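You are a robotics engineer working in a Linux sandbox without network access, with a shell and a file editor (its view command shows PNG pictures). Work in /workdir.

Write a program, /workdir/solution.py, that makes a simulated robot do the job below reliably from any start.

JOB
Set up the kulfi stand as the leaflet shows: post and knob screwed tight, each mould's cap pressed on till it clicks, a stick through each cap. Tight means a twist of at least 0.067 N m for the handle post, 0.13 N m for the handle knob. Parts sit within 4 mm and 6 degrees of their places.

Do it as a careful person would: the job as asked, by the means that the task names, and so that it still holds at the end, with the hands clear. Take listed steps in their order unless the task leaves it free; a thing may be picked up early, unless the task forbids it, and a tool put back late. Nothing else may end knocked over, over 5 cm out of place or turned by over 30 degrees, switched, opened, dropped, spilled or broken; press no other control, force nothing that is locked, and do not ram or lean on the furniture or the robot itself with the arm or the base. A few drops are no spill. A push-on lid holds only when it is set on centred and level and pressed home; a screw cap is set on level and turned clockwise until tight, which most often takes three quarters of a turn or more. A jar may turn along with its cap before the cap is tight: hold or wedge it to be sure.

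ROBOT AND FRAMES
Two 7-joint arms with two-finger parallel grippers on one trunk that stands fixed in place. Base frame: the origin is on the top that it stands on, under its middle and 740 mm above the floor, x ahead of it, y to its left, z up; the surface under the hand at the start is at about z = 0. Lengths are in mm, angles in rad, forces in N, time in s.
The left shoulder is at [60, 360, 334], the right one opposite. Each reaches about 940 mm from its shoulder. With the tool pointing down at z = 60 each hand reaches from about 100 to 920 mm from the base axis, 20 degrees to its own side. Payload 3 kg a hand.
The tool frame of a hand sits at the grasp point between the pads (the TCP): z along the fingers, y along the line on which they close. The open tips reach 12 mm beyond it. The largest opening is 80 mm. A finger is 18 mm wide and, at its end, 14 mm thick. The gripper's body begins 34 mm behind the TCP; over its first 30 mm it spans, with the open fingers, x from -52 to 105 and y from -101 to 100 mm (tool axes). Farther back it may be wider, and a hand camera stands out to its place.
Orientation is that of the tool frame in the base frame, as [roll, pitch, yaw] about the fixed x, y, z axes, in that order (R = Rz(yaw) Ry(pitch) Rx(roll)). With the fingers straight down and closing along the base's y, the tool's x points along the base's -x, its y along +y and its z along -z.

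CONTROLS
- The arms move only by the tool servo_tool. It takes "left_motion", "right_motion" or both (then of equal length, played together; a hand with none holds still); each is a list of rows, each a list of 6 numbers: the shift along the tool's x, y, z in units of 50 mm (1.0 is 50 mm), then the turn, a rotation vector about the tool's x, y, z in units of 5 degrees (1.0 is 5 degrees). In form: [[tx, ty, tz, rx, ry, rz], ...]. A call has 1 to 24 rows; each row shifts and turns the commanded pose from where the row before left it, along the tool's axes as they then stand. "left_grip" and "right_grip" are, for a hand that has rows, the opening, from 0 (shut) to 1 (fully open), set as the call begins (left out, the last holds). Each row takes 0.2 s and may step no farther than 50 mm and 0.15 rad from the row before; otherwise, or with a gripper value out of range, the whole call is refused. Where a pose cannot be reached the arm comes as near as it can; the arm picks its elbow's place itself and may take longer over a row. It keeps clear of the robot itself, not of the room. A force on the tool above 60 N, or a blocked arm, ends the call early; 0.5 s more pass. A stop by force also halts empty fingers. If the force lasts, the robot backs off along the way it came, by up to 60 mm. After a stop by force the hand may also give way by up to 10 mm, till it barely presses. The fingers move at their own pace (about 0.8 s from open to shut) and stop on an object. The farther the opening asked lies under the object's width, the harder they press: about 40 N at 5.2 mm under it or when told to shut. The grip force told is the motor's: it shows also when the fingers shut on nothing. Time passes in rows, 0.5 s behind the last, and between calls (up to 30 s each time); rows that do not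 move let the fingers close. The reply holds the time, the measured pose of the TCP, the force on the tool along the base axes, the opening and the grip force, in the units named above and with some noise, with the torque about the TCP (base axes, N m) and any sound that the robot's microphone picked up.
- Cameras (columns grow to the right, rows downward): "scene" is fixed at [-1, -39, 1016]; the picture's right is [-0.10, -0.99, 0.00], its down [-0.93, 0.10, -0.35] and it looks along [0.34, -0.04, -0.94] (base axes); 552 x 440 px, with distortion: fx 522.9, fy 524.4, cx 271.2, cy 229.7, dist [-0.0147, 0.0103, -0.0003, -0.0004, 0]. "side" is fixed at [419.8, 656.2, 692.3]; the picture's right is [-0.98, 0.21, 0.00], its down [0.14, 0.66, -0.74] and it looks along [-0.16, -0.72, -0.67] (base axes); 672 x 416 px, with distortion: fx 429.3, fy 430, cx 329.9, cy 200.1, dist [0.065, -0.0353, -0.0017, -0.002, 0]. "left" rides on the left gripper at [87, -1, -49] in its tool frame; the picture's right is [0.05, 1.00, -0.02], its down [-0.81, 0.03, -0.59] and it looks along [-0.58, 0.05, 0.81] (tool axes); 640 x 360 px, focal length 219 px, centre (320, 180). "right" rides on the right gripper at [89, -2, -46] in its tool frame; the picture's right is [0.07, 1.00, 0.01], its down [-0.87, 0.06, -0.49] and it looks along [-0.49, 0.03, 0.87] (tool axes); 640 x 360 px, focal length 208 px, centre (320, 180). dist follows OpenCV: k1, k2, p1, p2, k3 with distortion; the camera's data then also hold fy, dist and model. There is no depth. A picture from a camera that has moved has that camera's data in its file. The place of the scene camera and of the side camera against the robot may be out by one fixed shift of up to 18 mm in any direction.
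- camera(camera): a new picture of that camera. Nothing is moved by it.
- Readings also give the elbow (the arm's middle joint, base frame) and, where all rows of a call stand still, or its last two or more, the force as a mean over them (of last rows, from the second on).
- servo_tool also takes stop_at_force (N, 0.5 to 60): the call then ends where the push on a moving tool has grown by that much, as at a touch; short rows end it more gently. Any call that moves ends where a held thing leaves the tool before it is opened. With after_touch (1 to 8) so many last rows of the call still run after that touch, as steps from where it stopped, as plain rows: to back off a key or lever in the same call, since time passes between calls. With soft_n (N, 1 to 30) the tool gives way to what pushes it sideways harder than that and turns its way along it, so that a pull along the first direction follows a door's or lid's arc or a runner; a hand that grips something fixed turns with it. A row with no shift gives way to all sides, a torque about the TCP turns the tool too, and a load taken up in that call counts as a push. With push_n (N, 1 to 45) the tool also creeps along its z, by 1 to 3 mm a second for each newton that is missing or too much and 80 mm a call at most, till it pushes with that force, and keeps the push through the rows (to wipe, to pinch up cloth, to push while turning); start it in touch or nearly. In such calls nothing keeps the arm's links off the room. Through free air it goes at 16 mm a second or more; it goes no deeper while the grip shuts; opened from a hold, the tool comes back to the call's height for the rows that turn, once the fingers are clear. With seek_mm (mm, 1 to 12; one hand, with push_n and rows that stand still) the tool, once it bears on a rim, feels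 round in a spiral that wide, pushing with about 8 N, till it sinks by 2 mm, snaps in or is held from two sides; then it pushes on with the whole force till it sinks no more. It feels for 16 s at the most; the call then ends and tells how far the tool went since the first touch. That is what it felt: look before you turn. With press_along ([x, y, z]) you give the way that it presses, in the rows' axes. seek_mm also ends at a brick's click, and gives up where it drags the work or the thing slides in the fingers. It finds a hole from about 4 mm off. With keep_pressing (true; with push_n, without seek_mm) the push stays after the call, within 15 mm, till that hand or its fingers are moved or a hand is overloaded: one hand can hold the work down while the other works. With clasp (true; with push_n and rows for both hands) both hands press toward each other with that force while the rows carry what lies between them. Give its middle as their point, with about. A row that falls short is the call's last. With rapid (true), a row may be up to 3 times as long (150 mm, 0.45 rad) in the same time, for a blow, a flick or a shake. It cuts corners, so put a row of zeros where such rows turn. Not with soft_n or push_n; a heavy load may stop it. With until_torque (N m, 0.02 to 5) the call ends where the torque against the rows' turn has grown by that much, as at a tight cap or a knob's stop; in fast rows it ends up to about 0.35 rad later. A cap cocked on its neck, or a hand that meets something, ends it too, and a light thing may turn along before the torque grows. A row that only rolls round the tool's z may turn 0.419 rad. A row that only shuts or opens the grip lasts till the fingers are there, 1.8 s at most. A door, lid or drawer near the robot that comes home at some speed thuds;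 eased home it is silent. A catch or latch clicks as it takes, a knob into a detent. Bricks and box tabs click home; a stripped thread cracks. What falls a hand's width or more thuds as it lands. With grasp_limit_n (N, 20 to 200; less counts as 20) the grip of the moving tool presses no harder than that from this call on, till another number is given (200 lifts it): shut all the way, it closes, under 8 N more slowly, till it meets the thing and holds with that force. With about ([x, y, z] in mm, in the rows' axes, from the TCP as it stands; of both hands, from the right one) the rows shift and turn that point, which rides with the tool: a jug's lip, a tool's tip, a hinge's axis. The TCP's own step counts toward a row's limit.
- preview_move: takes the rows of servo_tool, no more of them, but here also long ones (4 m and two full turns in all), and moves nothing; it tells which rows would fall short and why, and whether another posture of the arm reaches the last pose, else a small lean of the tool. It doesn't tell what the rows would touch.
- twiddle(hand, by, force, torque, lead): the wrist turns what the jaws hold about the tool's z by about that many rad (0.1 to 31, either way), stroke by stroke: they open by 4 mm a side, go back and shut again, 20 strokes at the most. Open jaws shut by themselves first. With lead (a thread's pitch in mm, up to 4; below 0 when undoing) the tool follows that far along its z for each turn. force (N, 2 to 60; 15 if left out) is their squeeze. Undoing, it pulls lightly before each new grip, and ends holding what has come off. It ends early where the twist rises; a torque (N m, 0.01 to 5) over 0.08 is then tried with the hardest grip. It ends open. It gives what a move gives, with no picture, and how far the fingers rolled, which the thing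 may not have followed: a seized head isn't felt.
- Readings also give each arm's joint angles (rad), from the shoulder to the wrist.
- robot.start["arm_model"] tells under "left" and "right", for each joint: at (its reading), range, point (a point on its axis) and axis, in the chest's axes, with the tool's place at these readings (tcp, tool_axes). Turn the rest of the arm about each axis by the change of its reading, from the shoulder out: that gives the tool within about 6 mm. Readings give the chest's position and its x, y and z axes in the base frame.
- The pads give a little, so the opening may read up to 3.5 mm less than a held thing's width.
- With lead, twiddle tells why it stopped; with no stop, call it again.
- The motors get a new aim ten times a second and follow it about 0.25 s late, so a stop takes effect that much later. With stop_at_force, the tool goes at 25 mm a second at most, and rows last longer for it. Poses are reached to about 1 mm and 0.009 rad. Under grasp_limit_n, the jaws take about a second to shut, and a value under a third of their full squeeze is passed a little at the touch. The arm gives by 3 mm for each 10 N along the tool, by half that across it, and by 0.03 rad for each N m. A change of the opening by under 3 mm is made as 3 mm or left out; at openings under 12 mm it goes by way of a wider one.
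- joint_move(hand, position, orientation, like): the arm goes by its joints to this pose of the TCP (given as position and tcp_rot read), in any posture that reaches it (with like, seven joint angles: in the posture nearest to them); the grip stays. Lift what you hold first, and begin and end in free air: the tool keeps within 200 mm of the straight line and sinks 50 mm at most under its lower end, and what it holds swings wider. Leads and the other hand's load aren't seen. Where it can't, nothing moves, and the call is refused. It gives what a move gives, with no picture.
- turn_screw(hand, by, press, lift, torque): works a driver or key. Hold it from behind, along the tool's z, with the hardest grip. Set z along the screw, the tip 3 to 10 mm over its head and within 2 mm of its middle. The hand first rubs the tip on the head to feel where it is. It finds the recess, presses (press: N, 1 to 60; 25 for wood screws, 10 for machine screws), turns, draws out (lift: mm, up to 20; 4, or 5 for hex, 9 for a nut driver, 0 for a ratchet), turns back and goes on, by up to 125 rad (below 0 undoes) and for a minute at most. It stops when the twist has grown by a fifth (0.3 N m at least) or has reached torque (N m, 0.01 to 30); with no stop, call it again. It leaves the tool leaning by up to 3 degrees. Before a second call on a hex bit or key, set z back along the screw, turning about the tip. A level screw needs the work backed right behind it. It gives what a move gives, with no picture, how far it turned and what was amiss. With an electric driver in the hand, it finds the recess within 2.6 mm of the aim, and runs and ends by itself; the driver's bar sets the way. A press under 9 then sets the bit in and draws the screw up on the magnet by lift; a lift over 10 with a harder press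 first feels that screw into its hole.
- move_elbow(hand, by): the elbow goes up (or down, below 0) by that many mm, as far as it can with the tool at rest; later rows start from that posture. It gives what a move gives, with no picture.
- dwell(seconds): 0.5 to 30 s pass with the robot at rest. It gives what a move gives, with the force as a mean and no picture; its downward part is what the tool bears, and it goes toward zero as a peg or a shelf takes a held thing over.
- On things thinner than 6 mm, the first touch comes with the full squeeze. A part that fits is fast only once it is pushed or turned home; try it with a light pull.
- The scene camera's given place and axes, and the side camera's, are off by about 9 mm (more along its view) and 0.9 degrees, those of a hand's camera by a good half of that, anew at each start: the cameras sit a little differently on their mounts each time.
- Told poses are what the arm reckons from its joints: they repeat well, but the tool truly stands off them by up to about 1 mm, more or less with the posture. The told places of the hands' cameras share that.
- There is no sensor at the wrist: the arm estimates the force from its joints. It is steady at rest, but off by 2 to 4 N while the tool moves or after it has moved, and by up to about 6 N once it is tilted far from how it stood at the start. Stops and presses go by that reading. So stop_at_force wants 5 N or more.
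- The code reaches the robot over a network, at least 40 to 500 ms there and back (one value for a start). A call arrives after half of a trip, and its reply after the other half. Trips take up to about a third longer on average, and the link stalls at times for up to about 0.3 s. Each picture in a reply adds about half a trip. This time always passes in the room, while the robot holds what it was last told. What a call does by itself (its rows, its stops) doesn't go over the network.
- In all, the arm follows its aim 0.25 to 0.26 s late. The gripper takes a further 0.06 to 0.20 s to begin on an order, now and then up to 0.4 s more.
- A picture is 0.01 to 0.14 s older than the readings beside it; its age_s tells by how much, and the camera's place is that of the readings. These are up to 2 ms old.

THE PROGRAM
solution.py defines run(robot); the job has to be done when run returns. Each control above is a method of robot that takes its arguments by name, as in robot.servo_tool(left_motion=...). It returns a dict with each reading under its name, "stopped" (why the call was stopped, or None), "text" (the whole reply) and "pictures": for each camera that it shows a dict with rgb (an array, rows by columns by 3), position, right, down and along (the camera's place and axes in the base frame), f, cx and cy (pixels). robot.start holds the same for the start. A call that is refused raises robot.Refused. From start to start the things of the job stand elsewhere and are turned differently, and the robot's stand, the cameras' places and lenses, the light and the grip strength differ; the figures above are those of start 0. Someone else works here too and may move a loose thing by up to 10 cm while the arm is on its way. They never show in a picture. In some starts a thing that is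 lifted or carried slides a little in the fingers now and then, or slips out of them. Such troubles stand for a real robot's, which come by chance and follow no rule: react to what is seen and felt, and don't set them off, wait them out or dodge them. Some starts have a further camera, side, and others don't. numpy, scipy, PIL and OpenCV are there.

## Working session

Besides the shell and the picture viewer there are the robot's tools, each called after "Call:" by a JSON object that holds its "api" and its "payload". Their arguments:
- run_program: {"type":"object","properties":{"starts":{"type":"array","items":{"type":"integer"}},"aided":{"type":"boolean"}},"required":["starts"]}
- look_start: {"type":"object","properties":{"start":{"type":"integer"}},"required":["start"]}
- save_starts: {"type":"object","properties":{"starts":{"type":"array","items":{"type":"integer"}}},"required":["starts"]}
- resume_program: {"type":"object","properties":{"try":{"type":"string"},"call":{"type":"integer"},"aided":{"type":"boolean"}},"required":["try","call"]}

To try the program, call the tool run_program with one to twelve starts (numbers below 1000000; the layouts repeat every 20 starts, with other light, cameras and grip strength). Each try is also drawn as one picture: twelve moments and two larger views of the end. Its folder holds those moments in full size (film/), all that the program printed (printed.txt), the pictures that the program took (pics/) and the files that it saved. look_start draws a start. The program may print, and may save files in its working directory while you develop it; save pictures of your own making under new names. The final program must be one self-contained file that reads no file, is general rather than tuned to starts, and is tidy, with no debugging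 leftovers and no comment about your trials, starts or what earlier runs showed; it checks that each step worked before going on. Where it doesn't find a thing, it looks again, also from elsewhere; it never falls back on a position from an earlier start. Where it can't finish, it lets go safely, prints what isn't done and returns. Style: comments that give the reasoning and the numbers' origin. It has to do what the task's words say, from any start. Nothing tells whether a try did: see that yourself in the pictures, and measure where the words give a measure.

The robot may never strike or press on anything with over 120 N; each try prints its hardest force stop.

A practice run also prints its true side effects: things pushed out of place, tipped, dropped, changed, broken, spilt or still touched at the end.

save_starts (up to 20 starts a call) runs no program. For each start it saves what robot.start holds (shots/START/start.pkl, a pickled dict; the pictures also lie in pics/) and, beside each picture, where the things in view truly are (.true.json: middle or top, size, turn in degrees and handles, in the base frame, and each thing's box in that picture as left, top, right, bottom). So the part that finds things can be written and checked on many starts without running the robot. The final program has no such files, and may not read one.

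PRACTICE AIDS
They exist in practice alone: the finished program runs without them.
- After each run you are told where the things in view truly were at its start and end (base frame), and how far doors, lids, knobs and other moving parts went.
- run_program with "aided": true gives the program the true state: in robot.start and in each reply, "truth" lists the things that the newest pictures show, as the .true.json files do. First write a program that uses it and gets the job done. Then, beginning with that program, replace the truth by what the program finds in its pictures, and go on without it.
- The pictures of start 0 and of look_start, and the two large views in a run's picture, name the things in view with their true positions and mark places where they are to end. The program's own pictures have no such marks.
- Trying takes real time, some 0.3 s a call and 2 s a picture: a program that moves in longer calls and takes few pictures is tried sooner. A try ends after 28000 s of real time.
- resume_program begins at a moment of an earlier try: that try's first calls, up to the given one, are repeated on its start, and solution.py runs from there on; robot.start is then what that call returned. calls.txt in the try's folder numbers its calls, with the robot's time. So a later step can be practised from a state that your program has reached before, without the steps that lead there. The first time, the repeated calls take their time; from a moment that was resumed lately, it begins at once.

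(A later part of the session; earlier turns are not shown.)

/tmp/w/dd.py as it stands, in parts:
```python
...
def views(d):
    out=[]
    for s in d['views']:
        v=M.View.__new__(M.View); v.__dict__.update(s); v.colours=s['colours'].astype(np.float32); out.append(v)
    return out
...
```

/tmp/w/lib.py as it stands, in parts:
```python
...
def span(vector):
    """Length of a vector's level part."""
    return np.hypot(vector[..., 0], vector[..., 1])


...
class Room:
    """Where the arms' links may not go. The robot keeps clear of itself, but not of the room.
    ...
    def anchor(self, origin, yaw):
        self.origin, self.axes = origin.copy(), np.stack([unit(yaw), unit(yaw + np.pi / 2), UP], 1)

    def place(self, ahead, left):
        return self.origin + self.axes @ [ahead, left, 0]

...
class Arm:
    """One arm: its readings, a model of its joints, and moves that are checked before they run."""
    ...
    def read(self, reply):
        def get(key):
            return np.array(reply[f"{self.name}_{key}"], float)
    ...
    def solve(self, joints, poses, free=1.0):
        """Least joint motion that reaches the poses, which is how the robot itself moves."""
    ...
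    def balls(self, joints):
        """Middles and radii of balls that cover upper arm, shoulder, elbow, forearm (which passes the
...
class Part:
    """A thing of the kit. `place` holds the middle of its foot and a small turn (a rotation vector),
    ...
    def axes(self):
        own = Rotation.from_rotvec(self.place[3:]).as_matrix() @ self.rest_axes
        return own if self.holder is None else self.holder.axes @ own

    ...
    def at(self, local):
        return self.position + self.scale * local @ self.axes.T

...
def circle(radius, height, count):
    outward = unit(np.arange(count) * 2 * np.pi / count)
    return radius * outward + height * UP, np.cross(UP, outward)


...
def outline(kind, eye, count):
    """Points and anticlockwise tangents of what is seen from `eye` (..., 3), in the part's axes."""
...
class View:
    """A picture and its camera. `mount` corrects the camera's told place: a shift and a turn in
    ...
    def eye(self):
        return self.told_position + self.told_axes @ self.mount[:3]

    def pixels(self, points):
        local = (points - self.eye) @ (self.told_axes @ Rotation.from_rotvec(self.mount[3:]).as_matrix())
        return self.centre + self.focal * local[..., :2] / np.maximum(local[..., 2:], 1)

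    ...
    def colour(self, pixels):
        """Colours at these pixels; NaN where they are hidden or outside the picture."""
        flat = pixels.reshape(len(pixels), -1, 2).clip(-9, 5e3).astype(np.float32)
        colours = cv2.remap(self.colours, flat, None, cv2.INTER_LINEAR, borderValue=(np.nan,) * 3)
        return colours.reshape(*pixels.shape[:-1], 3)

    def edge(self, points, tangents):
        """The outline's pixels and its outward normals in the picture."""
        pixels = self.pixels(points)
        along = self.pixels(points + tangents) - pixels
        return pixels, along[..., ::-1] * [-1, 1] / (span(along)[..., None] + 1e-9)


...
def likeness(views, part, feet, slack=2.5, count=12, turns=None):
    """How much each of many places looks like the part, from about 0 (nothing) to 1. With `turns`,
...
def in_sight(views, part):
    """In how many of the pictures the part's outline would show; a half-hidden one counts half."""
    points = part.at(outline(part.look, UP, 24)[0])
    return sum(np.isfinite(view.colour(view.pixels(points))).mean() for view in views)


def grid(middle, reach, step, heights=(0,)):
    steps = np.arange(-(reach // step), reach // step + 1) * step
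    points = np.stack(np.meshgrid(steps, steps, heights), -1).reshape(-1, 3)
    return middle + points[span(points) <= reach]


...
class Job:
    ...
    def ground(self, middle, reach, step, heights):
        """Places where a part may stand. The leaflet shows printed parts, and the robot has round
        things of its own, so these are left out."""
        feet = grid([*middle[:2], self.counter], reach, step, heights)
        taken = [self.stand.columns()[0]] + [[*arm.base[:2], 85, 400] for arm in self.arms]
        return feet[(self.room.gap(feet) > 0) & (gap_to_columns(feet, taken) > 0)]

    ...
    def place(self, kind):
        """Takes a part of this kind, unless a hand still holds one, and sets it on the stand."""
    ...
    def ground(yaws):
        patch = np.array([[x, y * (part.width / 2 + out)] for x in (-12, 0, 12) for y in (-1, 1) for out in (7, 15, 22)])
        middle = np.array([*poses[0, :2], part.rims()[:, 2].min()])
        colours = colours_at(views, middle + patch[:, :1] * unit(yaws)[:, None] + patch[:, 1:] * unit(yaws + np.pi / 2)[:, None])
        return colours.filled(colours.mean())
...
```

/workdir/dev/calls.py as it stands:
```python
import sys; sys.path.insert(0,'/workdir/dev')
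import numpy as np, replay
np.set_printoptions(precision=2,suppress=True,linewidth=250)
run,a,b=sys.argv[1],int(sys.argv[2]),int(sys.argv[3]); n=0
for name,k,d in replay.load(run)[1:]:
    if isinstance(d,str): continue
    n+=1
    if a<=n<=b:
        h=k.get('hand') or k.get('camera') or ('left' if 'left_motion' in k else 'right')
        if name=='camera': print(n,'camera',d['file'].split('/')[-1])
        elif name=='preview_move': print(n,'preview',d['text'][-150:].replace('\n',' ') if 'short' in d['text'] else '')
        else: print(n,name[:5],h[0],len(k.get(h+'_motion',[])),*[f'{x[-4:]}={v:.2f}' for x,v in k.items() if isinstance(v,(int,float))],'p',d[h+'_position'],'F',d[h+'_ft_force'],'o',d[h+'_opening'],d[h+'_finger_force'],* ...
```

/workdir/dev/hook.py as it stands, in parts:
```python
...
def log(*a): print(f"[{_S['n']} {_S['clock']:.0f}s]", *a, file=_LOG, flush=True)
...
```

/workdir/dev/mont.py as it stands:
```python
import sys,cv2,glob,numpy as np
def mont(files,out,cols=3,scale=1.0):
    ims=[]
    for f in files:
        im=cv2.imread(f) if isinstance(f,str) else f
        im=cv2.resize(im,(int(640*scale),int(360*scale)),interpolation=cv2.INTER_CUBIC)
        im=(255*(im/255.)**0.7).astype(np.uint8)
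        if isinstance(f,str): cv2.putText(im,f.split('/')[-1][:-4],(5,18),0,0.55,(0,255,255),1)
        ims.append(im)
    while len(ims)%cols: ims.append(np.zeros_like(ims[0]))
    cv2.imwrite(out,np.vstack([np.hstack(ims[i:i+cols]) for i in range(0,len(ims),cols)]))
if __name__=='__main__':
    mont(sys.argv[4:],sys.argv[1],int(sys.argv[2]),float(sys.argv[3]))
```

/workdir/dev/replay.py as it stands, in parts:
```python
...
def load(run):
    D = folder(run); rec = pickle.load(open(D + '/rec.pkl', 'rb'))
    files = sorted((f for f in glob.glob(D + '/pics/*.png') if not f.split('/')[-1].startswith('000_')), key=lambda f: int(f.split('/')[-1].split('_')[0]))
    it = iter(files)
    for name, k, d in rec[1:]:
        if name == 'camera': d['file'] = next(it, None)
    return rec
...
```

```bash
mkdir -p /tmp/w/sd && cd /tmp/w && cat > mkstick.py <<'EOF'
import sys,re,glob,pickle,os; sys.path[:0]=['/workdir/dev','/tmp/w']
import numpy as np, replay, lib as M
def arr(s): return np.array([float(x) for x in s.split()])
for D in sorted(glob.glob('/workdir/runs/*')):
    run=os.path.basename(D)
    if run[:3] not in ('035','036','043','048','050') or not os.path.exists(D+'/rec.pkl'): continue
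    L=open(D+'/log.txt').read()
    if L.count('confirm stick')<3: continue
    mounts={}
    for h,m,st,sc in re.findall(r'< calibrate (\w+) = \[([^\]]*)\] \[([^\]]*)\] ([\d.]+)',L):
        mounts[h]=arr(m)/[1,1,1,57,57,57]; stand=arr(st); scale=float(sc)
    fs=re.findall(r'< find_stand = \[([^\]]*)\].*room (-?\d+)',L)[-1]
    taken=[(int(n),arr(p)) for n,p in re.findall(r'\[(\d+) \d+s\] < choose_grasp \w+ (?:\w+ )?stick\[([^\]]*)\]',L)]
    taken=[(n,p) for n,p in taken if abs(p[2]-stand[2]-8)<3]
    if run=='050_start1024': taken=[t for t in taken if t[0]<1700]+[(1e9,np.array([451.3,-44,6.3]))]
    sv=[(int(n),arr(p),int(k)) for n,p,k in re.findall(r'\[(\d+) \d+s\] < survey \w+ \[([^\]]*)\] = (\d)',L)]
    mid=np.mean([p for n,p in taken],0)
    near=[s for s in sv if M.span(s[1]-mid)<200 and s[0]<=max(n for n,p in taken)]; far=[s for s in sv if M.span(s[1]-mid)>300]
    pick=[near[0],near[-4],near[-1],far[0]] if run!='050_start1024' else [near[0]]+[s for s in near if 1400<s[0]<1750]+far[:1]
    rec=replay.load(run); cams=[];n=0
    for name,k,d in rec[1:]:
        if isinstance(d,str): continue
        n+=1
        if name=='camera': cams.append(n)
    out=[]
    for n,p,k in pick:
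        c=[x for x in cams if x<=n][-k:]
        V=replay.views(M,run,c[0],c[-1],mounts)
        vs=[]
        for v in V:
            d=dict(v.__dict__); d['hid']=np.isnan(v.colours[...,0]); d['colours']=np.nan_to_num(v.colours-15).astype(np.uint8); d.pop('truth'); vs.append(d)
        out.append(dict(n=n,middle=p,views=vs,sticks=[q for m,q in taken if m>=n],ever=[q for m,q in taken]))
    pickle.dump(dict(run=run,stand=stand,scale=scale,room=(arr(fs[0])[:3]*[1,1,0],np.radians(float(fs[1]))),sets=out),open(f'sd/{run}.pkl','wb'))
    print(run,len(out),len(taken),end='; ',flush=True)
EOF
time python3 mkstick.py; du -sh sd
```

```text
035_start41 4 5; 035_start44 4 6; 035_start47 4 6; 035_start54 4 5; 035_start56 4 5; 035_start57 4 6; 035_start58 4 6; 035_start59 4 6; 036_start60 4 5; 036_start61 4 6; 036_start63 4 6; 036_start65 4 4; 036_start68 4 6; 036_start69 4 3; 036_start70 4 6; 036_start72 4 6; 036_start75 4 5; 043_start142 4 6; 043_start143 4 6; 043_start144 4 6; 043_start146 4 6; 043_start147 4 6; 043_start148 4 6; 043_start149 4 6; 043_start150 4 6; 043_start151 4 6; 043_start152 4 6; 043_start153 4 6; 043_start155 4 6; 048_start1000 4 6; 048_start1001 4 6; 048_start1002 4 6; 048_start1003 4 6; 048_start1004 4 6; 048_start1005 4 6; 048_start1006 4 6; 048_start1007 4 6; 048_start1009 4 6; 050_start1010 4 6; 050_start1011 4 6; 050_start1012 4 6; 050_start1013 4 6; 050_start1014 4 6; 050_start1015 4 6; 050_start1016 4 6; 050_start1017 4 6; 050_start1018 4 6; 050_start1019 4 6; 050_start1024 10 6; 050_start1028 4 6; 544M	sd
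real	0m56.177s
user	0m53.200s
sys	0m1.334s
```

```bash
cd /tmp/w && cat > sdl.py <<'EOF'
import sys,glob,pickle,types; sys.path[:0]=['/workdir/dev','/tmp/w']
import numpy as np, cv2, lib as M
np.set_printoptions(precision=2,suppress=True,linewidth=200)
def runs(pat='*'):
    for f in sorted(glob.glob(f'/tmp/w/sd/{pat}.pkl')):
        d=pickle.load(open(f,'rb'))
        for s in d['sets']:
            vs=[]
            for x in s['views']:
                v=M.View.__new__(M.View); v.__dict__.update(x); v.colours=x['colours'].astype(np.float32)+15; v.colours[x['hid']]=np.nan; vs.append(v)
            s['views']=vs
        room=M.Room(); room.anchor(*d['room']); d['scale']=np.array([d['scale']])
        st=M.Part(M.STAND,d['stand'][:3],d['scale']); st.place[:]=d['stand']
        d['job']=types.SimpleNamespace(room=room,stand=st,counter=d['stand'][2],arms=[types.SimpleNamespace(base=np.array([60.,y,0])) for y in (360,-360)])
        yield d
EOF
cat > s1.py <<'EOF'
from sdl import *
for d in runs():
    I,O=[],[]
    s=d['sets'][1]
    for p in s['sticks']:
        part=M.Part(M.STICK,p,d['scale'])
        for v in s['views']:
            pts,tan=M.outline(M.STICK,(v.eye-p)/d['scale'],48)
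            px,nm=v.edge(part.at(pts),tan); r=max(1,1.5*v.focal/np.linalg.norm(v.eye-part.middle))
            I.append(v.colour(px-nm*r)); O.append(v.colour(px+nm*r*1.5))
    I,O=np.concatenate(I),np.concatenate(O); g=np.isfinite(I+O).all(1); I,O=I[g],O[g]
    board=O[:,0]/O[:,2]>1.35; ch=2*(I-O)/(I+O)
    print(d['run'][4:],'stick',np.median(I,0).round(),'board',np.median(O[board],0).round(),np.median(ch[board],0),'counter',np.median(O[~board],0).round(),np.median(ch[~board],0),f'{board.mean():.2f}',
      np.array([M.likeness(s['views'],M.Part(M.STICK,p,d['scale']),M.grid(p,1.5,.5),1.5,24).max() for p in s['sticks']]).min().round(2))
EOF
python3 s1.py 2>&1 | sed 's/\. /  /g; s/  */ /g; s/start//' | sort -k1,1 | awk '{print $NF, $0}' | sort -n | cut -d' ' -f2- | head -22
```

```text
147 stick [108 89 71.] board [51 39 31.] [0.57 0.66 0.67] counter [103 92 89.] [ 0.12 0.08 -0.07] 0.83 0.1
69 stick [80 62 50.] board [59 45 39.] [0.1 0.14 0.12] counter [120 104 94.] [-0.3 -0.38 -0.49] 0.50 0.11
1012 stick [89 78 60.] board [47 37 30.] [0.57 0.68 0.61] counter [81 74 69.] [ 0.08 0.04 -0.11] 0.57 0.12
148 stick [84 68 53.] board [57 42 32.] [0.09 0.14 0.14] counter [109 99 86.] [-0.22 -0.31 -0.41] 0.26 0.17
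1024 stick [86 76 58.] board [57 46 32.] [0.31 0.39 0.43] counter [94 92 80.] [ 0.04 -0.04 -0.12] 0.69 0.21
70 stick [89 82 66.] board [59 51 38.] [0.32 0.38 0.39] counter [88 91 81.] [0.09 0.07 0 ] 0.52 0.22
150 stick [88 77 51.] board [59 48 35.] [0.33 0.37 0.28] counter [112 106 87.] [-0.12 -0.19 -0.34] 0.72 0.27
1016 stick [74 63 44.] board [61 50 39.] [0.11 0.15 0.07] counter [100 97 80.] [-0.24 -0.33 -0.51] 0.65 0.29
1006 stick [88 75 59.] board [63 52 44.] [0.28 0.32 0.24] counter [118 110 106.] [-0.02 -0.06 -0.21] 0.57 0.34
56 stick [80 69 57.] board [61 50 44.] [0.27 0.34 0.27] counter [85 81 78.] [ 0.04 -0.01 -0.14] 0.39 0.37
144 stick [100 77 58.] board [58 40 31.] [0.33 0.43 0.36] counter [107 89 83.] [-0.01 -0.07 -0.19] 0.56 0.39
1005 stick [118 99 69.] board [64 48 37.] [0.49 0.59 0.45] counter [120 109 96.] [-0.05 -0.12 -0.33] 0.56 0.4
1011 stick [82 71 54.] board [60 47 42.] [0.3 0.39 0.24] counter [97 97 86.] [ 0.02 -0.04 -0.22] 0.50 0.4
1010 stick [84 70 56.] board [58 45 36.] [0.27 0.32 0.27] counter [90 83 77.] [ 0.02 -0.07 -0.19] 0.61 0.44
58 stick [81 73 54.] board [55 44 34.] [0.3 0.43 0.37] counter [101 99 89.] [-0.16 -0.2 -0.34] 0.66 0.44
1014 stick [91 76 59.] board [56 44 34.] [0.41 0.44 0.47] counter [95 88 78.] [ 0.04 -0.01 -0.12] 0.67 0.45
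143 stick [83 73 56.] board [58 46 36.] [0.27 0.34 0.31] counter [93 92 83.] [ 0.05 -0.01 -0.14] 0.60 0.46
155 stick [92 77 56.] board [56 42 31.] [0.43 0.51 0.47] counter [99 92 81.] [ 0.02 -0.03 -0.2 ] 0.68 0.47
1028 stick [108 93 67.] board [63 51 37.] [0.45 0.5 0.49] counter [120 109 94.] [ 0.01 -0.02 -0.18] 0.64 0.49
142 stick [83 68 53.] board [62 47 39.] [0.23 0.29 0.2 ] counter [99 89 87.] [-0.02 -0.07 -0.25] 0.60 0.49
152 stick [87 76 56.] board [59 48 37.] [0.28 0.32 0.26] counter [91 88 76.] [ 0.04 -0.03 -0.14] 0.56 0.5
41 stick [100 90 66.] board [69 54 42.] [0.33 0.47 0.39] counter [106 99 90.] [ 0.07 0.05 -0.14] 0.72 0.5
```

```bash
cd /tmp/w && cat > s2.py <<'EOF'
# collects inside/outside colours at true sticks and at the best false places
from sdl import *
def samples(views,part,foot,slack,count):
    out=[]
    for v in views:
        pts,tan=M.outline(part.look,(v.eye-foot)/part.scale,count); mid=foot+65*M.UP
        px,nm=v.edge((foot+part.scale*pts)[None],tan[None]); r=max(1,slack*v.focal/np.linalg.norm(v.eye-mid))
        out.append([v.colour(px-nm*r)[0],v.colour(px+nm*r)[0]])
    return np.array(out)
C0=M.contrast
def C1(kind,i,o):
    ch=2*(i-o)/(i+o); return np.maximum(ch@np.float32([0,1,0]),ch@np.float32([2.5,0,-2.5]))
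R=[]
half=int(sys.argv[1])
for k,d in enumerate(runs()):
    if k%2!=half: continue
    for s in d['sets']:
        feet=M.Job.ground(d['job'],s['middle'],230,2.5,(8,)); part=M.Part(M.STICK,feet[0],d['scale'])
        cands=[]
        for C in (C0,C1):
            M.contrast=C; sc=M.likeness(s['views'],part,feet)
            for _ in range(14):
                f=feet[sc.argmax()]; sc[M.span(feet-f)<14]=-1
                if all(M.span(f-c)>4 for c in cands): cands.append(f)
        for p in s['sticks']:
            if all(M.span(p-c)>4 for c in cands) and M.span(p-s['middle'])<225: cands.append(p)
        for f in cands:
            g=M.grid(f,2.2,.7)
            R.append(dict(run=d['run'],n=s['n'],foot=f,true=min([M.span(f-p) for p in s['sticks']]+[99]),ever=min(M.span(f-p) for p in s['ever']),dist=M.span(f-s['middle']),
                 sight=M.in_sight(s['views'],M.Part(M.STICK,f,d['scale'])),coarse=samples(s['views'],part,f,2.5,12).astype(np.float16),fine=np.array([samples(s['views'],part,x,1.5,24) for x in g]).astype(np.float16)))
pickle.dump(R,open(f's2_{half}.pkl','wb'))
EOF
export OMP_NUM_THREADS=1; time (python3 s2.py 0 & python3 s2.py 1; wait)
```

```text
real	1m10.651s
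user	2m14.188s
sys	0m0.595s
```

```bash
cd /tmp/w && cat > s3.py <<'EOF'
import pickle,numpy as np,warnings; warnings.simplefilter('ignore')
np.set_printoptions(precision=2,suppress=True,linewidth=200)
R=pickle.load(open('s2_0.pkl','rb'))+pickle.load(open('s2_1.pkl','rb'))
bad={'035_start41','035_start54','035_start56','036_start60','036_start65','036_start69','036_start75'}
T=[r for r in R if r['true']<4 and r['sight']>1.9 and r['dist']<170]; F=[r for r in R if r['ever']>25 and r['run'] not in bad]
print(len(T),len(F))
def sides(count):
    ends=np.abs(np.sin((np.arange(count)+.5)*2*np.pi/count))<.25; return ends
def score(x,vote,pair):
    x=x.astype(np.float32); i,o=x[...,0,:,:],x[...,1,:,:]; v=vote(i,o)
    if pair:
        w=v.reshape(*v.shape[:-1],-1,2); v=(1-pair)*w.mean(-1)+pair*w.min(-1)
    return (np.nansum(v,-1).sum(-1)/v.shape[-1]/np.maximum(np.isfinite(v).mean(-1).sum(-1),.7*v.shape[-2])).max()
def lin(*t): return lambda i,o:np.tanh(2.5*np.max([2*(i-o)/(i+o)@np.float32(x) for x in t],0))
def warm(f,a,b): return lambda i,o:f(i,o)*np.clip((i[...,0]/i[...,2]-a)/b,0,1)
def ev(name,vote,pair,show=0):
    for key in ('coarse','fine'):
        t=np.array([score(r[key],vote,pair) for r in T]); f=np.array([score(r[key],vote,pair) for r in F])
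        print(f'{name:28}' if key=='coarse' else '','T',np.percentile(t,[2,3,5,10,50]),'F',np.sort(f)[::-1][[0,2,5,10,30]],end=' | ')
    print()
    if show:
        for k in np.argsort(t)[:show]: print('  T',T[k]['run'],T[k]['n'],T[k]['foot'],round(t[k],2))
        for k in np.argsort(-f)[:show]: print('  F',F[k]['run'],F[k]['n'],F[k]['foot'],round(f[k],2),round(F[k]['ever']),round(F[k]['sight'],1))
if __name__=='__main__':
    t0=(1.2,1.8,-2.2)
    ev('now',lin(t0),0,10); ev('now pair',lin(t0),1)
    for A,B in (((0,1,0),(2.5,0,-2.5)),((0,1.5,0),(3,0,-3)),((-1,3,-.5),(3,0,-3)),((0,2.5,-1),(2,1.5,-3.5))):
        for p in (0,1): ev(f'{A}{B}{p}',lin(A,B),p)
        ev('  warm',warm(lin(A,B),1.15,.15),1); ev('  warm0',warm(lin(A,B),1.15,.15),0)
EOF
python3 s3.py
```

```text
521 2909
now                          T [0.16 0.25 0.35 0.57 0.79] F [0.48 0.47 0.45 0.44 0.41] |  T [0.21 0.25 0.34 0.45 0.65] F [0.4  0.37 0.36 0.34 0.31] | 
  T 036_start70 592 [ 439.34 -316.12    0.68] -0.09
  T 036_start70 592 [ 439.76 -357.62    0.7 ] 0.02
  T 036_start70 592 [ 442.96 -232.58    1.83] 0.12
  T 036_start70 592 [ 446.55 -149.1     1.09] 0.12
  T 036_start69 697 [403.77 -96.41   5.71] 0.14
  T 036_start70 592 [ 442.42 -274.38    0.59] 0.16
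  T 050_start1024 1548 [450.89 -43.99   6.32] 0.18
  T 050_start1024 1633 [449.4  -45.19   6.32] 0.19
  T 050_start1024 1674 [450.66 -42.01   6.32] 0.19
  T 050_start1024 823 [450.66 -44.51   6.32] 0.19
  F 043_start149 1175 [ 310.7  -327.4     5.61] 0.4 91 2.3
  F 043_start155 84 [140.53 244.45  -1.96] 0.38 516 1.2
  F 050_start1011 87 [346.43 425.9    3.21] 0.37 533 2.2
  F 050_start1015 85 [140.53 248.45  -1.45] 0.37 518 1.4
  F 043_start155 84 [128.03 226.95  -1.96] 0.36 511 1.2
  F 050_start1015 717 [ 505.55 -240.14   -1.45] 0.36 30 3.0
  F 050_start1012 578 [ 510.68 -376.42    3.96] 0.35 25 3.0
  F 048_start1002 87 [300.29 324.56   6.13] 0.34 484 2.6
  F 036_start72 599 [ 509.24 -374.1     3.28] 0.34 28 3.0
  F 035_start57 616 [ 427.16 -260.01    0.73] 0.34 32 3.0
now pair                     T [-0.02  0.07  0.22  0.45  0.73] F [0.39 0.37 0.35 0.34 0.29] |  T [0.08 0.11 0.21 0.31 0.53] F [0.34 0.25 0.23 0.21 0.19] | 
(0, 1, 0)(2.5, 0, -2.5)0     T [0.41 0.54 0.61 0.71 0.86] F [0.78 0.76 0.73 0.72 0.68] |  T [0.49 0.53 0.6  0.66 0.77] F [0.58 0.56 0.55 0.54 0.52] | 
(0, 1, 0)(2.5, 0, -2.5)1     T [0.28 0.41 0.51 0.62 0.82] F [0.67 0.62 0.61 0.59 0.54] |  T [0.35 0.39 0.46 0.53 0.67] F [0.43 0.42 0.4  0.38 0.36] | 
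  warm                       T [0.27 0.38 0.5  0.62 0.81] F [0.61 0.59 0.54 0.51 0.45] |  T [0.34 0.37 0.45 0.52 0.66] F [0.4  0.38 0.36 0.35 0.32] | 
  warm0                      T [0.38 0.52 0.61 0.7  0.86] F [0.71 0.67 0.66 0.64 0.59] |  T [0.48 0.52 0.57 0.65 0.76] F [0.53 0.51 0.5  0.48 0.46] | 
(0, 1.5, 0)(3, 0, -3)0       T [0.48 0.62 0.71 0.78 0.93] F [0.84 0.8  0.79 0.77 0.74] |  T [0.55 0.61 0.68 0.75 0.84] F [0.64 0.62 0.61 0.6  0.58] | 
(0, 1.5, 0)(3, 0, -3)1       T [0.33 0.48 0.6  0.69 0.89] F [0.74 0.68 0.67 0.65 0.6 ] |  T [0.41 0.47 0.54 0.62 0.76] F [0.48 0.47 0.45 0.44 0.41] | 
  warm                       T [0.32 0.45 0.57 0.69 0.89] F [0.66 0.64 0.59 0.56 0.5 ] |  T [0.39 0.44 0.52 0.6  0.75] F [0.44 0.42 0.41 0.39 0.36] | 
  warm0                      T [0.45 0.6  0.69 0.78 0.93] F [0.76 0.72 0.71 0.68 0.64] |  T [0.55 0.6  0.66 0.74 0.84] F [0.58 0.57 0.56 0.53 0.5 ] | 
(-1, 3, -0.5)(3, 0, -3)0     T [0.5  0.64 0.74 0.81 0.94] F [0.85 0.82 0.8  0.79 0.76] |  T [0.59 0.64 0.7  0.77 0.86] F [0.65 0.63 0.63 0.62 0.6 ] | 
(-1, 3, -0.5)(3, 0, -3)1     T [0.35 0.51 0.64 0.74 0.92] F [0.74 0.69 0.68 0.67 0.62] |  T [0.43 0.5  0.57 0.65 0.77] F [0.49 0.48 0.47 0.46 0.42] | 
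  warm                       T [0.34 0.49 0.62 0.73 0.92] F [0.67 0.65 0.6  0.57 0.51] |  T [0.41 0.47 0.54 0.64 0.76] F [0.45 0.44 0.42 0.41 0.36] | 
  warm0                      T [0.47 0.63 0.72 0.81 0.94] F [0.77 0.75 0.72 0.7  0.66] |  T [0.56 0.62 0.69 0.76 0.85] F [0.59 0.58 0.57 0.54 0.52] | 
(0, 2.5, -1)(2, 1.5, -3.5)0  T [0.45 0.62 0.71 0.81 0.94] F [0.77 0.76 0.75 0.73 0.7 ] |  T [0.56 0.59 0.67 0.76 0.86] F [0.58 0.57 0.57 0.55 0.53] | 
(0, 2.5, -1)(2, 1.5, -3.5)1  T [0.3  0.48 0.6  0.73 0.92] F [0.65 0.64 0.61 0.6  0.55] |  T [0.41 0.46 0.54 0.64 0.77] F [0.46 0.42 0.41 0.39 0.36] | 
  warm                       T [0.32 0.46 0.57 0.73 0.92] F [0.63 0.57 0.55 0.52 0.47] |  T [0.39 0.45 0.51 0.63 0.76] F [0.42 0.39 0.38 0.36 0.33] | 
  warm0                      T [0.44 0.61 0.7  0.81 0.94] F [0.69 0.68 0.67 0.66 0.61] |  T [0.54 0.58 0.65 0.76 0.85] F [0.52 0.52 0.51 0.5  0.47] | 
```

```bash
cd /tmp/w && cat > s4.py <<'EOF'
from s3 import *
from scipy.optimize import minimize
import s3
T[:]=[r for r in T if not (r['run']=='036_start70' and r['n']==592) and not (r['run']=='036_start69' and r['n']==697)]
v0=lin((0,2.5,-1),(2,1.5,-3.5))
def best(r):
    x=r['fine'].astype(np.float32); k=np.argmax([score(y,v0,1) for y in x]); y=x[k]
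    return np.concatenate([y,np.full((3-len(y),*y.shape[1:]),np.nan)]) if len(y)<3 else y[:3]
XT=np.array([best(r) for r in T]); f=np.array([score(r['fine'],v0,0) for r in F]); XF=np.array([best(F[k]) for k in np.argsort(-f)[:800]])
def sc(X,p,pair):
    i,o=X[:,:,0],X[:,:,1]; v=np.tanh(2.5*(2*(i-o)/(i+o)@p.reshape(-1,3).T).max(-1))
    if pair: v=v.reshape(*v.shape[:-1],-1,2).min(-1)
    return np.nansum(v,-1).sum(-1)/v.shape[-1]/np.maximum(np.isfinite(v).mean(-1).sum(-1),2.1)
for pair in (0,1):
  for p0 in ([1.2,1.8,-2.2],[0,2.5,-1,2,1.5,-3.5]):
    def loss(q): return np.tanh(np.logaddexp(0,(q[-1]-sc(XT,q[:-1],pair))/.04)/4).sum()+np.tanh(np.logaddexp(0,(sc(XF,q[:-1],pair)-q[-1])/.04)/4).sum()*.3+.01*(q[:-1]**2).sum()
    r=minimize(loss,np.r_[p0,.45],method='Powell',options=dict(xtol=.02,ftol=1e-3)); q=r.x
    print(pair,q,round(r.fun,2),'T',np.sort(sc(XT,q[:-1],pair))[[0,1,2,4,8,16,32,250]],'F',np.sort(sc(XF,q[:-1],pair))[::-1][[0,2,5,10,30]])
EOF
python3 s4.py
```

```text
521 2909
0 [ 0.33  7.44 -6.32  0.42] 13.37 T [0.22 0.27 0.29 0.3  0.39 0.43 0.54 0.86] F [0.53 0.5  0.48 0.46 0.43]
0 [ 0.54  5.14 -5.46  0.5   2.84 -1.34  0.59] 4.6 T [0.52 0.56 0.57 0.59 0.63 0.7  0.78 0.9 ] F [0.58 0.55 0.55 0.54 0.52]
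1 [ 0.97  2.52 -2.68  0.17] 16.0 T [-0.03  0.03  0.06  0.08  0.1   0.16  0.24  0.56] F [0.31 0.27 0.24 0.22 0.19]
1 [ 0.17  3.25 -1.32 -0.14  6.55 -6.26  0.45] 3.85 T [0.38 0.42 0.43 0.46 0.55 0.57 0.65 0.84] F [0.46 0.41 0.41 0.4  0.37]
```

```bash
cd /workdir && python3 dev/calls.py 050_start1024 2236 2262 q | cut -c1-200; grep -E "^\[22[3-6]" runs/050_start1024/log.txt | cut -c1-260
```

```text
2236 joint l 0 p [386.8, 611.3, 243.9] F [-0.6, -0.3, -0.3] o 80.1 0.1 q [-0.65 -0.28 -0.    2.62  0.    0.8  -0.65]  
2237 preview 
2238 servo l 7 grip=1.00 p [386.0, 493.7, 242.4] F [0.1, 0.3, 0.2] o 80.1 0.1 q [-0.57 -0.48  0.19  2.8   0.12  0.82 -0.09]  
2239 camera 2317_left.png
2240 preview 
2241 servo l 12 grip=1.00 p [443.3, 587.0, 203.7] F [-0.8, -0.3, 1.0] o 80.1 0.1 q [-0.75  0.14  0.1   2.22  0.3   1.27  0.44]  
2242 camera 2320_left.png
2243 preview 
2244 servo l 13 grip=1.00 p [331.5, 896.8, 206.0] F [4.5, -1.4, 4.9] o 80.1 0.2 q [-1.04  0.65 -0.08  1.42  0.04  1.63 -0.03]  
2245 camera 2323_left.png
2246 preview 
2247 servo l 8 grip=1.00 p [368.1, 772.0, 241.6] F [0.6, -1.5, 1.3] o 80.1 0.1 q [-0.9   0.02 -0.02  2.29 -0.01  0.83  0.  ]  
2248 camera 2327_left.png
2249 preview 
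2250 servo l 8 grip=1.00 p [470.2, 819.7, 203.5] F [0.9, -0.7, 1.0] o 80.1 0.1 q [-0.88  0.71  0.05  1.31 -0.03  1.68  0.02]  
2251 camera 2330_left.png
2252 preview 
2253 servo l 14 grip=1.00 p [320.9, 776.9, 231.0] F [1.7, 0.2, 1.2] o 80.1 0.1 q [-0.94  0.26 -0.04  1.96 -0.06  1.44  0.04] STOP 
2254 servo l 3 p [322.0, 777.6, 231.3] F [0.9, -1.0, 1.0] o 80.1 0.0 q [-0.95  0.26 -0.04  1.95 -0.05  1.44  0.04]  thud, thud
2255 preview 
2256 servo l 12 p [322.0, 777.2, 231.7] F [-0.2, 0.2, 1.0] o 80.1 0.0 q [-0.96  0.26 -0.04  1.95 -0.    1.45 -0.02]  
2257 servo l 14 grip=1.00 p [26.6, 641.0, 202.8] F [0.4, -0.9, -0.2] o 80.1 0.0 q [-1.25 -0.31 -0.28  2.73 -0.35  1.24 -0.29]  
2258 camera 2337_left.png
2259 joint l 0 p [26.3, 641.4, 203.5] F [0.7, 0.3, 1.4] o 80.1 0.1 q [-1.49 -0.3  -0.05  2.73 -0.29  1.22 -0.34]  
2260 preview 
2261 servo l 13 grip=1.00 p [-54.0, 520.5, 203.5] F [-0.8, -1.1, -0.3] o 80.1 0.1 q [-1.9  -0.58 -0.31  2.93 -0.14  1.32  0.14]  
2262 camera 2341_left.png
[2231 3564s] < survey left [158.6  353.75   5.19] = 3 stick (307,230,4:0.48)
[2231 3564s] < note_fallen stick (V,V,V) [158.6  353.75   5.19] 60 = [158.35 355.23   3.41] ax [ 0.05 -1.    0.02] l 0.45 F 
[2242 3582s] < survey left [382.28 537.58  65.  ] = 3 stick (307,230,4:0.48)
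[2242 3582s] < note_fallen stick (V,V,V) [382.28 537.58  65.  ] 200 = [391.96 779.95  13.81] ax [ 0.1   0.93 -0.36] l 0.56 F 
[2251 3596s] < survey left [391.96 779.95  13.81] = 3 
[2251 3596s] < note_fallen stick (V,V,V) [391.96 779.95  13.81] 60 = 
[2253 3603s]    stopped: stopped in row 8 (left hand): the force on the tool passed its limit at 75 N (the readings are from after the 
[2253 3603s] !! TROUBLE stopped in row 8 (left hand): the force on the tool passed its limit at 75 N (the readings are from after the stop); the commanded pose is now the measured one in survey/look_round/look/reach_any/travel/_checked_play/play
[2253 3603s] > recover
[2254 3604s]    heard: thud, thud
[2266 3623s] < survey left [ 82.46 527.11  65.  ] = 3 
[2266 3623s] < note_fallen stick (V,V,V) [ 82.46 527.11  65.  ] 200 = [  1.2  440.64   2.37] ax [ 0.98  0.19 -0.  ] l 0.45 F 
```

```bash
cd /workdir && P=runs/050_start1024/pics; python3 dev/mont.py v/a.png 3 0.9 $P/2320_left.png $P/2323_left.png $P/2327_left.png $P/2330_left.png $P/2337_left.png $P/000_scene.png; ls runs/050_start1024 runs/050_start1024/film
```

```text
runs/050_start1024:
calls.txt
film
film.png
log.txt
pics
printed.txt
rec.pkl
solution.py

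runs/050_start1024/film:
00_0s.png
01_88s.png
02_188s.png
03_365s.png
04_712s.png
05_978s.png
06_1206s.png
07_1648s.png
08_2255s.png
09_2773s.png
10_3241s.png
11_3666s.png
```

View /workdir/v/a.png

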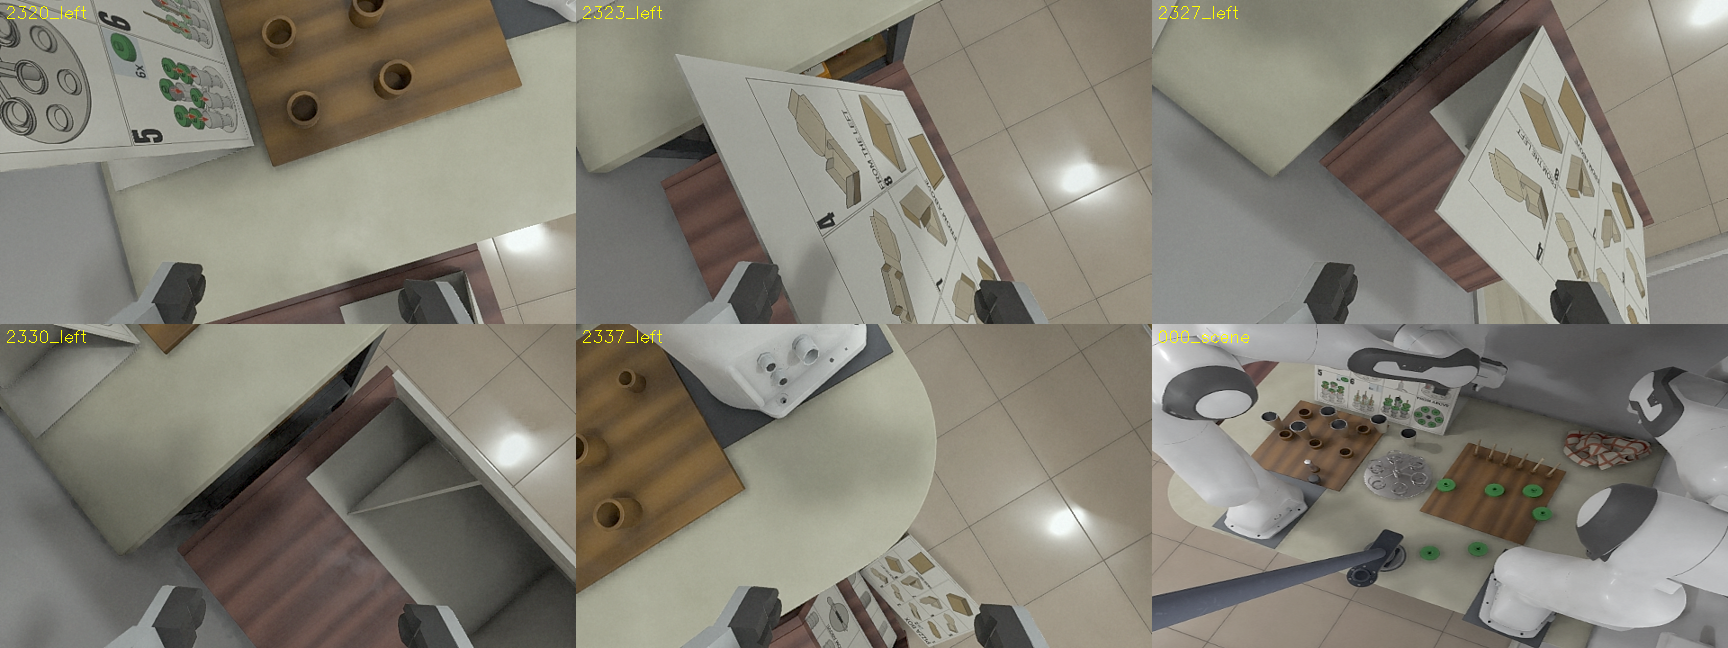

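```bash
cd /tmp/w && cat > r1.py <<'EOF'
import sys,re,glob,pickle,os; sys.path[:0]=['/workdir/dev','/tmp/w']
import numpy as np, replay, lib as M
np.set_printoptions(precision=0,suppress=True,linewidth=200)
m={'left':np.array([-1.2,-3.04,-.62,-.15/57,-.32/57,0]),'right':np.zeros(6)}
V={v.n:v for v in replay.views(M,'050_start1024',2242,2258,m)}
room=M.Room(); room.anchor(np.array([284.5,111.3,0]),np.radians(2))
def ray(n,u,v,tile):
    px=(np.array([u,v])-[576*(tile%3),324*(tile//3)])/.9; w=V[n]; d=w.told_axes@[*((px-w.centre)/w.focal),1]; return w.eye,d/np.linalg.norm(d)
def tri(*rs):
    A=sum(np.eye(3)-np.outer(d,d) for e,d in rs); return (np.linalg.solve(A,sum((np.eye(3)-np.outer(d,d))@e for e,d in rs))-room.origin)@room.axes
def gnd(r,z=-2): e,d=r; return (e+d*(z-e[2])/d[2]-room.origin)@room.axes
print('top corner',tri(ray(2245,678,55,1),ray(2248,1437,209,2)))
print('low corner',tri(ray(2245,903,91,1),ray(2248,1543,27,2),ray(2251,394,370,3)))
print('counter corner',gnd(ray(2248,1273,178,2)),gnd(ray(2251,120,555,3)),gnd(ray(2251,385,326,3)),gnd(ray(2242,575,212,0)),gnd(ray(2258,935,430,4)),gnd(ray(2258,830,582,4)),gnd(ray(2258,890,335,4)))
print('side table',tri(ray(2245,662,182,1),ray(2248,1320,161,2),ray(2251,178,549,3)))
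def arr(s): return np.array([float(x) for x in s.split()])
for D in sorted(glob.glob('/workdir/runs/0[45][08]_*')):
    run=os.path.basename(D)
    if not os.path.exists(D+'/rec.pkl') or run[:3]=='040': continue
    L=open(D+'/log.txt').read(); fs=re.findall(r'< find_stand = \[([^\]]*)\].*room (-?\d+)',L)[-1]
    room.anchor(arr(fs[0])[:3]*[1,1,0],np.radians(float(fs[1])))
    rec=pickle.load(open(D+'/rec.pkl','rb')); import types; a=M.Arm(types.SimpleNamespace(start=rec[0][2]),'left',room)
    q=np.array([d['left_joint angles'] for n,k,d in rec if not isinstance(d,str) and 'left_joint angles' in d])
    mid,r=a.balls(q); loc=(mid-room.origin)@room.axes; far=loc[...,1]+r; i,j=np.unravel_index(far.argmax(),far.shape)
    print(run,room.origin[:2],fs[1],'base',((a.base-room.origin)@room.axes)[:2],'start',far[0].max().round(),loc[0,far[0].argmax()],'most',far.max().round(),loc[i,j],j)
EOF
python3 r1.py
```

```text
top corner [111. 650. 190.]
low corner [-31. 641. -28.]
counter corner [404. 575.  -2.] [404. 573.  -2.] [-47. 573.  -2.] [-138.  567.   -2.] [-370.  466.   -2.] [-159.  563.   -2.] [-385.  332.   -2.]
side table [382. 604. -77.]
048_start1000 [305. -27.] 2 base [-231.  395.] start 529.0 [-221.  473.  334.] most 601.0 [-291.  545.  624.] 6
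048_start1001 [315. -66.] 0 base [-255.  426.] start 543.0 [-206.  487.  334.] most 697.0 [-24. 647. 407.] 12
048_start1002 [288.  15.] 4 base [-204.  360.] start 473.0 [-150.  417.  334.] most 607.0 [-24. 572. 282.] 14
048_start1003 [ 285. -150.] -6 base [-277.  484.] start 616.0 [-292.  560.  334.] most 693.0 [-440.  637.  579.] 6
048_start1004 [282. 109.] 2 base [-213.  259.] start 383.0 [-175.  327.  334.] most 895.0 [ 38. 845. 536.] 12
048_start1005 [306. -72.] -1 base [-253.  428.] start 547.0 [-207.  491.  334.] most 619.0 [-329.  563.  628.] 6
048_start1006 [283. 166.] 10 base [-186.  230.] start 340.0 [-129.  284.  334.] most 656.0 [ 41. 606. 535.] 12
048_start1007 [319. -52.] 3 base [-237.  425.] start 539.0 [-185.  483.  334.] most 794.0 [-220.  744.  408.] 12
048_start1008 [ 250. -117.] 14 base [-69. 509.] start 614.0 [ -9. 558. 334.] most 798.0 [  8. 742. 557.] 5
048_start1009 [262.  62.] -2 base [-212.  291.] start 413.0 [-170.  357.  334.] most 944.0 [ -2. 894. 536.] 12
050_start1010 [322.  34.] -2 base [-273.  317.] start 441.0 [-235.  385.  334.] most 565.0 [ 17. 530. 365.] 14
050_start1011 [291.  92.] -3 base [-245.  255.] start 377.0 [-202.  321.  334.] most 910.0 [-45. 860. 535.] 12
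050_start1012 [ 340. -112.] 11 base [-185.  517.] start 625.0 [-127.  569.  334.] most 732.0 [-226.  674.  548.] 2
050_start1013 [286.  88.] -3 base [-240.  260.] start 384.0 [-202.  328.  334.] most 915.0 [-42. 865. 535.] 12
050_start1014 [292. -48.] 9 base [-165.  439.] start 553.0 [-113.  497.  334.] most 658.0 [-202.  602.  621.] 6
050_start1015 [275. -75.] 31 base [ 40. 484.] start 565.0 [114. 509. 334.] most 791.0 [ 39. 735. 551.] 5
050_start1016 [318. 120.] 1 base [-254.  244.] start 373.0 [-226.  317.  334.] most 548.0 [  1. 498. 360.] 12
050_start1017 [295.  -4.] 3 base [-216.  376.] start 490.0 [-164.  434.  334.] most 576.0 [-281.  520.  625.] 6
050_start1018 [290.  82.] -2 base [-240.  270.] start 391.0 [-196.  335.  334.] most 700.0 [-39. 650. 408.] 12
050_start1019 [329.  21.] -4 base [-292.  319.] start 447.0 [-260.  391.  334.] most 580.0 [183. 530. 409.] 12
050_start1024 [287. 114.] 2 base [-218.  254.] start 372.0 [-171.  316.  334.] most 940.0 [131. 890. 411.] 12
050_start1028 [ 246. -119.] 14 base [-64. 510.] start 614.0 [ -3. 558. 334.] most 906.0 [-54. 856. 407.] 12
```

```bash
cd /tmp/w && cat > r2.py <<'EOF'
import sys,re,glob,pickle,os,json; sys.path[:0]=['/workdir/dev','/tmp/w']
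import numpy as np, replay, lib as M, cv2
def arr(s): return np.array([float(x) for x in s.split()])
room=M.Room(); out=[]
for D in sorted(glob.glob('/workdir/runs/0[45]*_*')):
    if not os.path.exists(D+'/rec.pkl') or not os.path.exists(D+'/log.txt'): continue
    fs=re.findall(r'< find_stand = \[([^\]]*)\].*room (-?\d+)',open(D+'/log.txt').read())
    if not fs: continue
    fs=fs[-1]; room.anchor(arr(fs[0])[:3]*[1,1,0],np.radians(float(fs[1]))); best=(1e9,)
    P=room.origin+np.array([[111,650,190],[-31,641,-28],[40,750,80]])@room.axes.T
    for n,k,d in replay.load(os.path.basename(D))[1:]:
        if n=='camera' and k['camera']=='left' and d.get('file'):
            p=dict(d['pictures']['left'],rgb=np.zeros((1,1,3))); v=M.View(p,np.zeros(6)); px=v.pixels(P); c=np.abs((px-v.centre)/v.centre).max()
            if c<best[0]: best=(c,d['file'],px)
    if best[0]<1.5:
        im=cv2.imread(best[1]); [cv2.circle(im,tuple(q.astype(int)),5,(0,0,255),2) for q in best[2]]; cv2.putText(im,os.path.basename(D),(5,20),0,.7,(0,255,255),2); out.append((best[0],cv2.resize(im,(400,225))))
out=[o[1] for o in sorted(out,key=lambda o:o[0])][:12]; print(len(out)); out+=[out[0]*0]*(-len(out)%4)
cv2.imwrite('/workdir/v/a.png',np.vstack([np.hstack(out[i:i+4]) for i in range(0,len(out),4)]))
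EOF
python3 r2.py
```

```text
12
```

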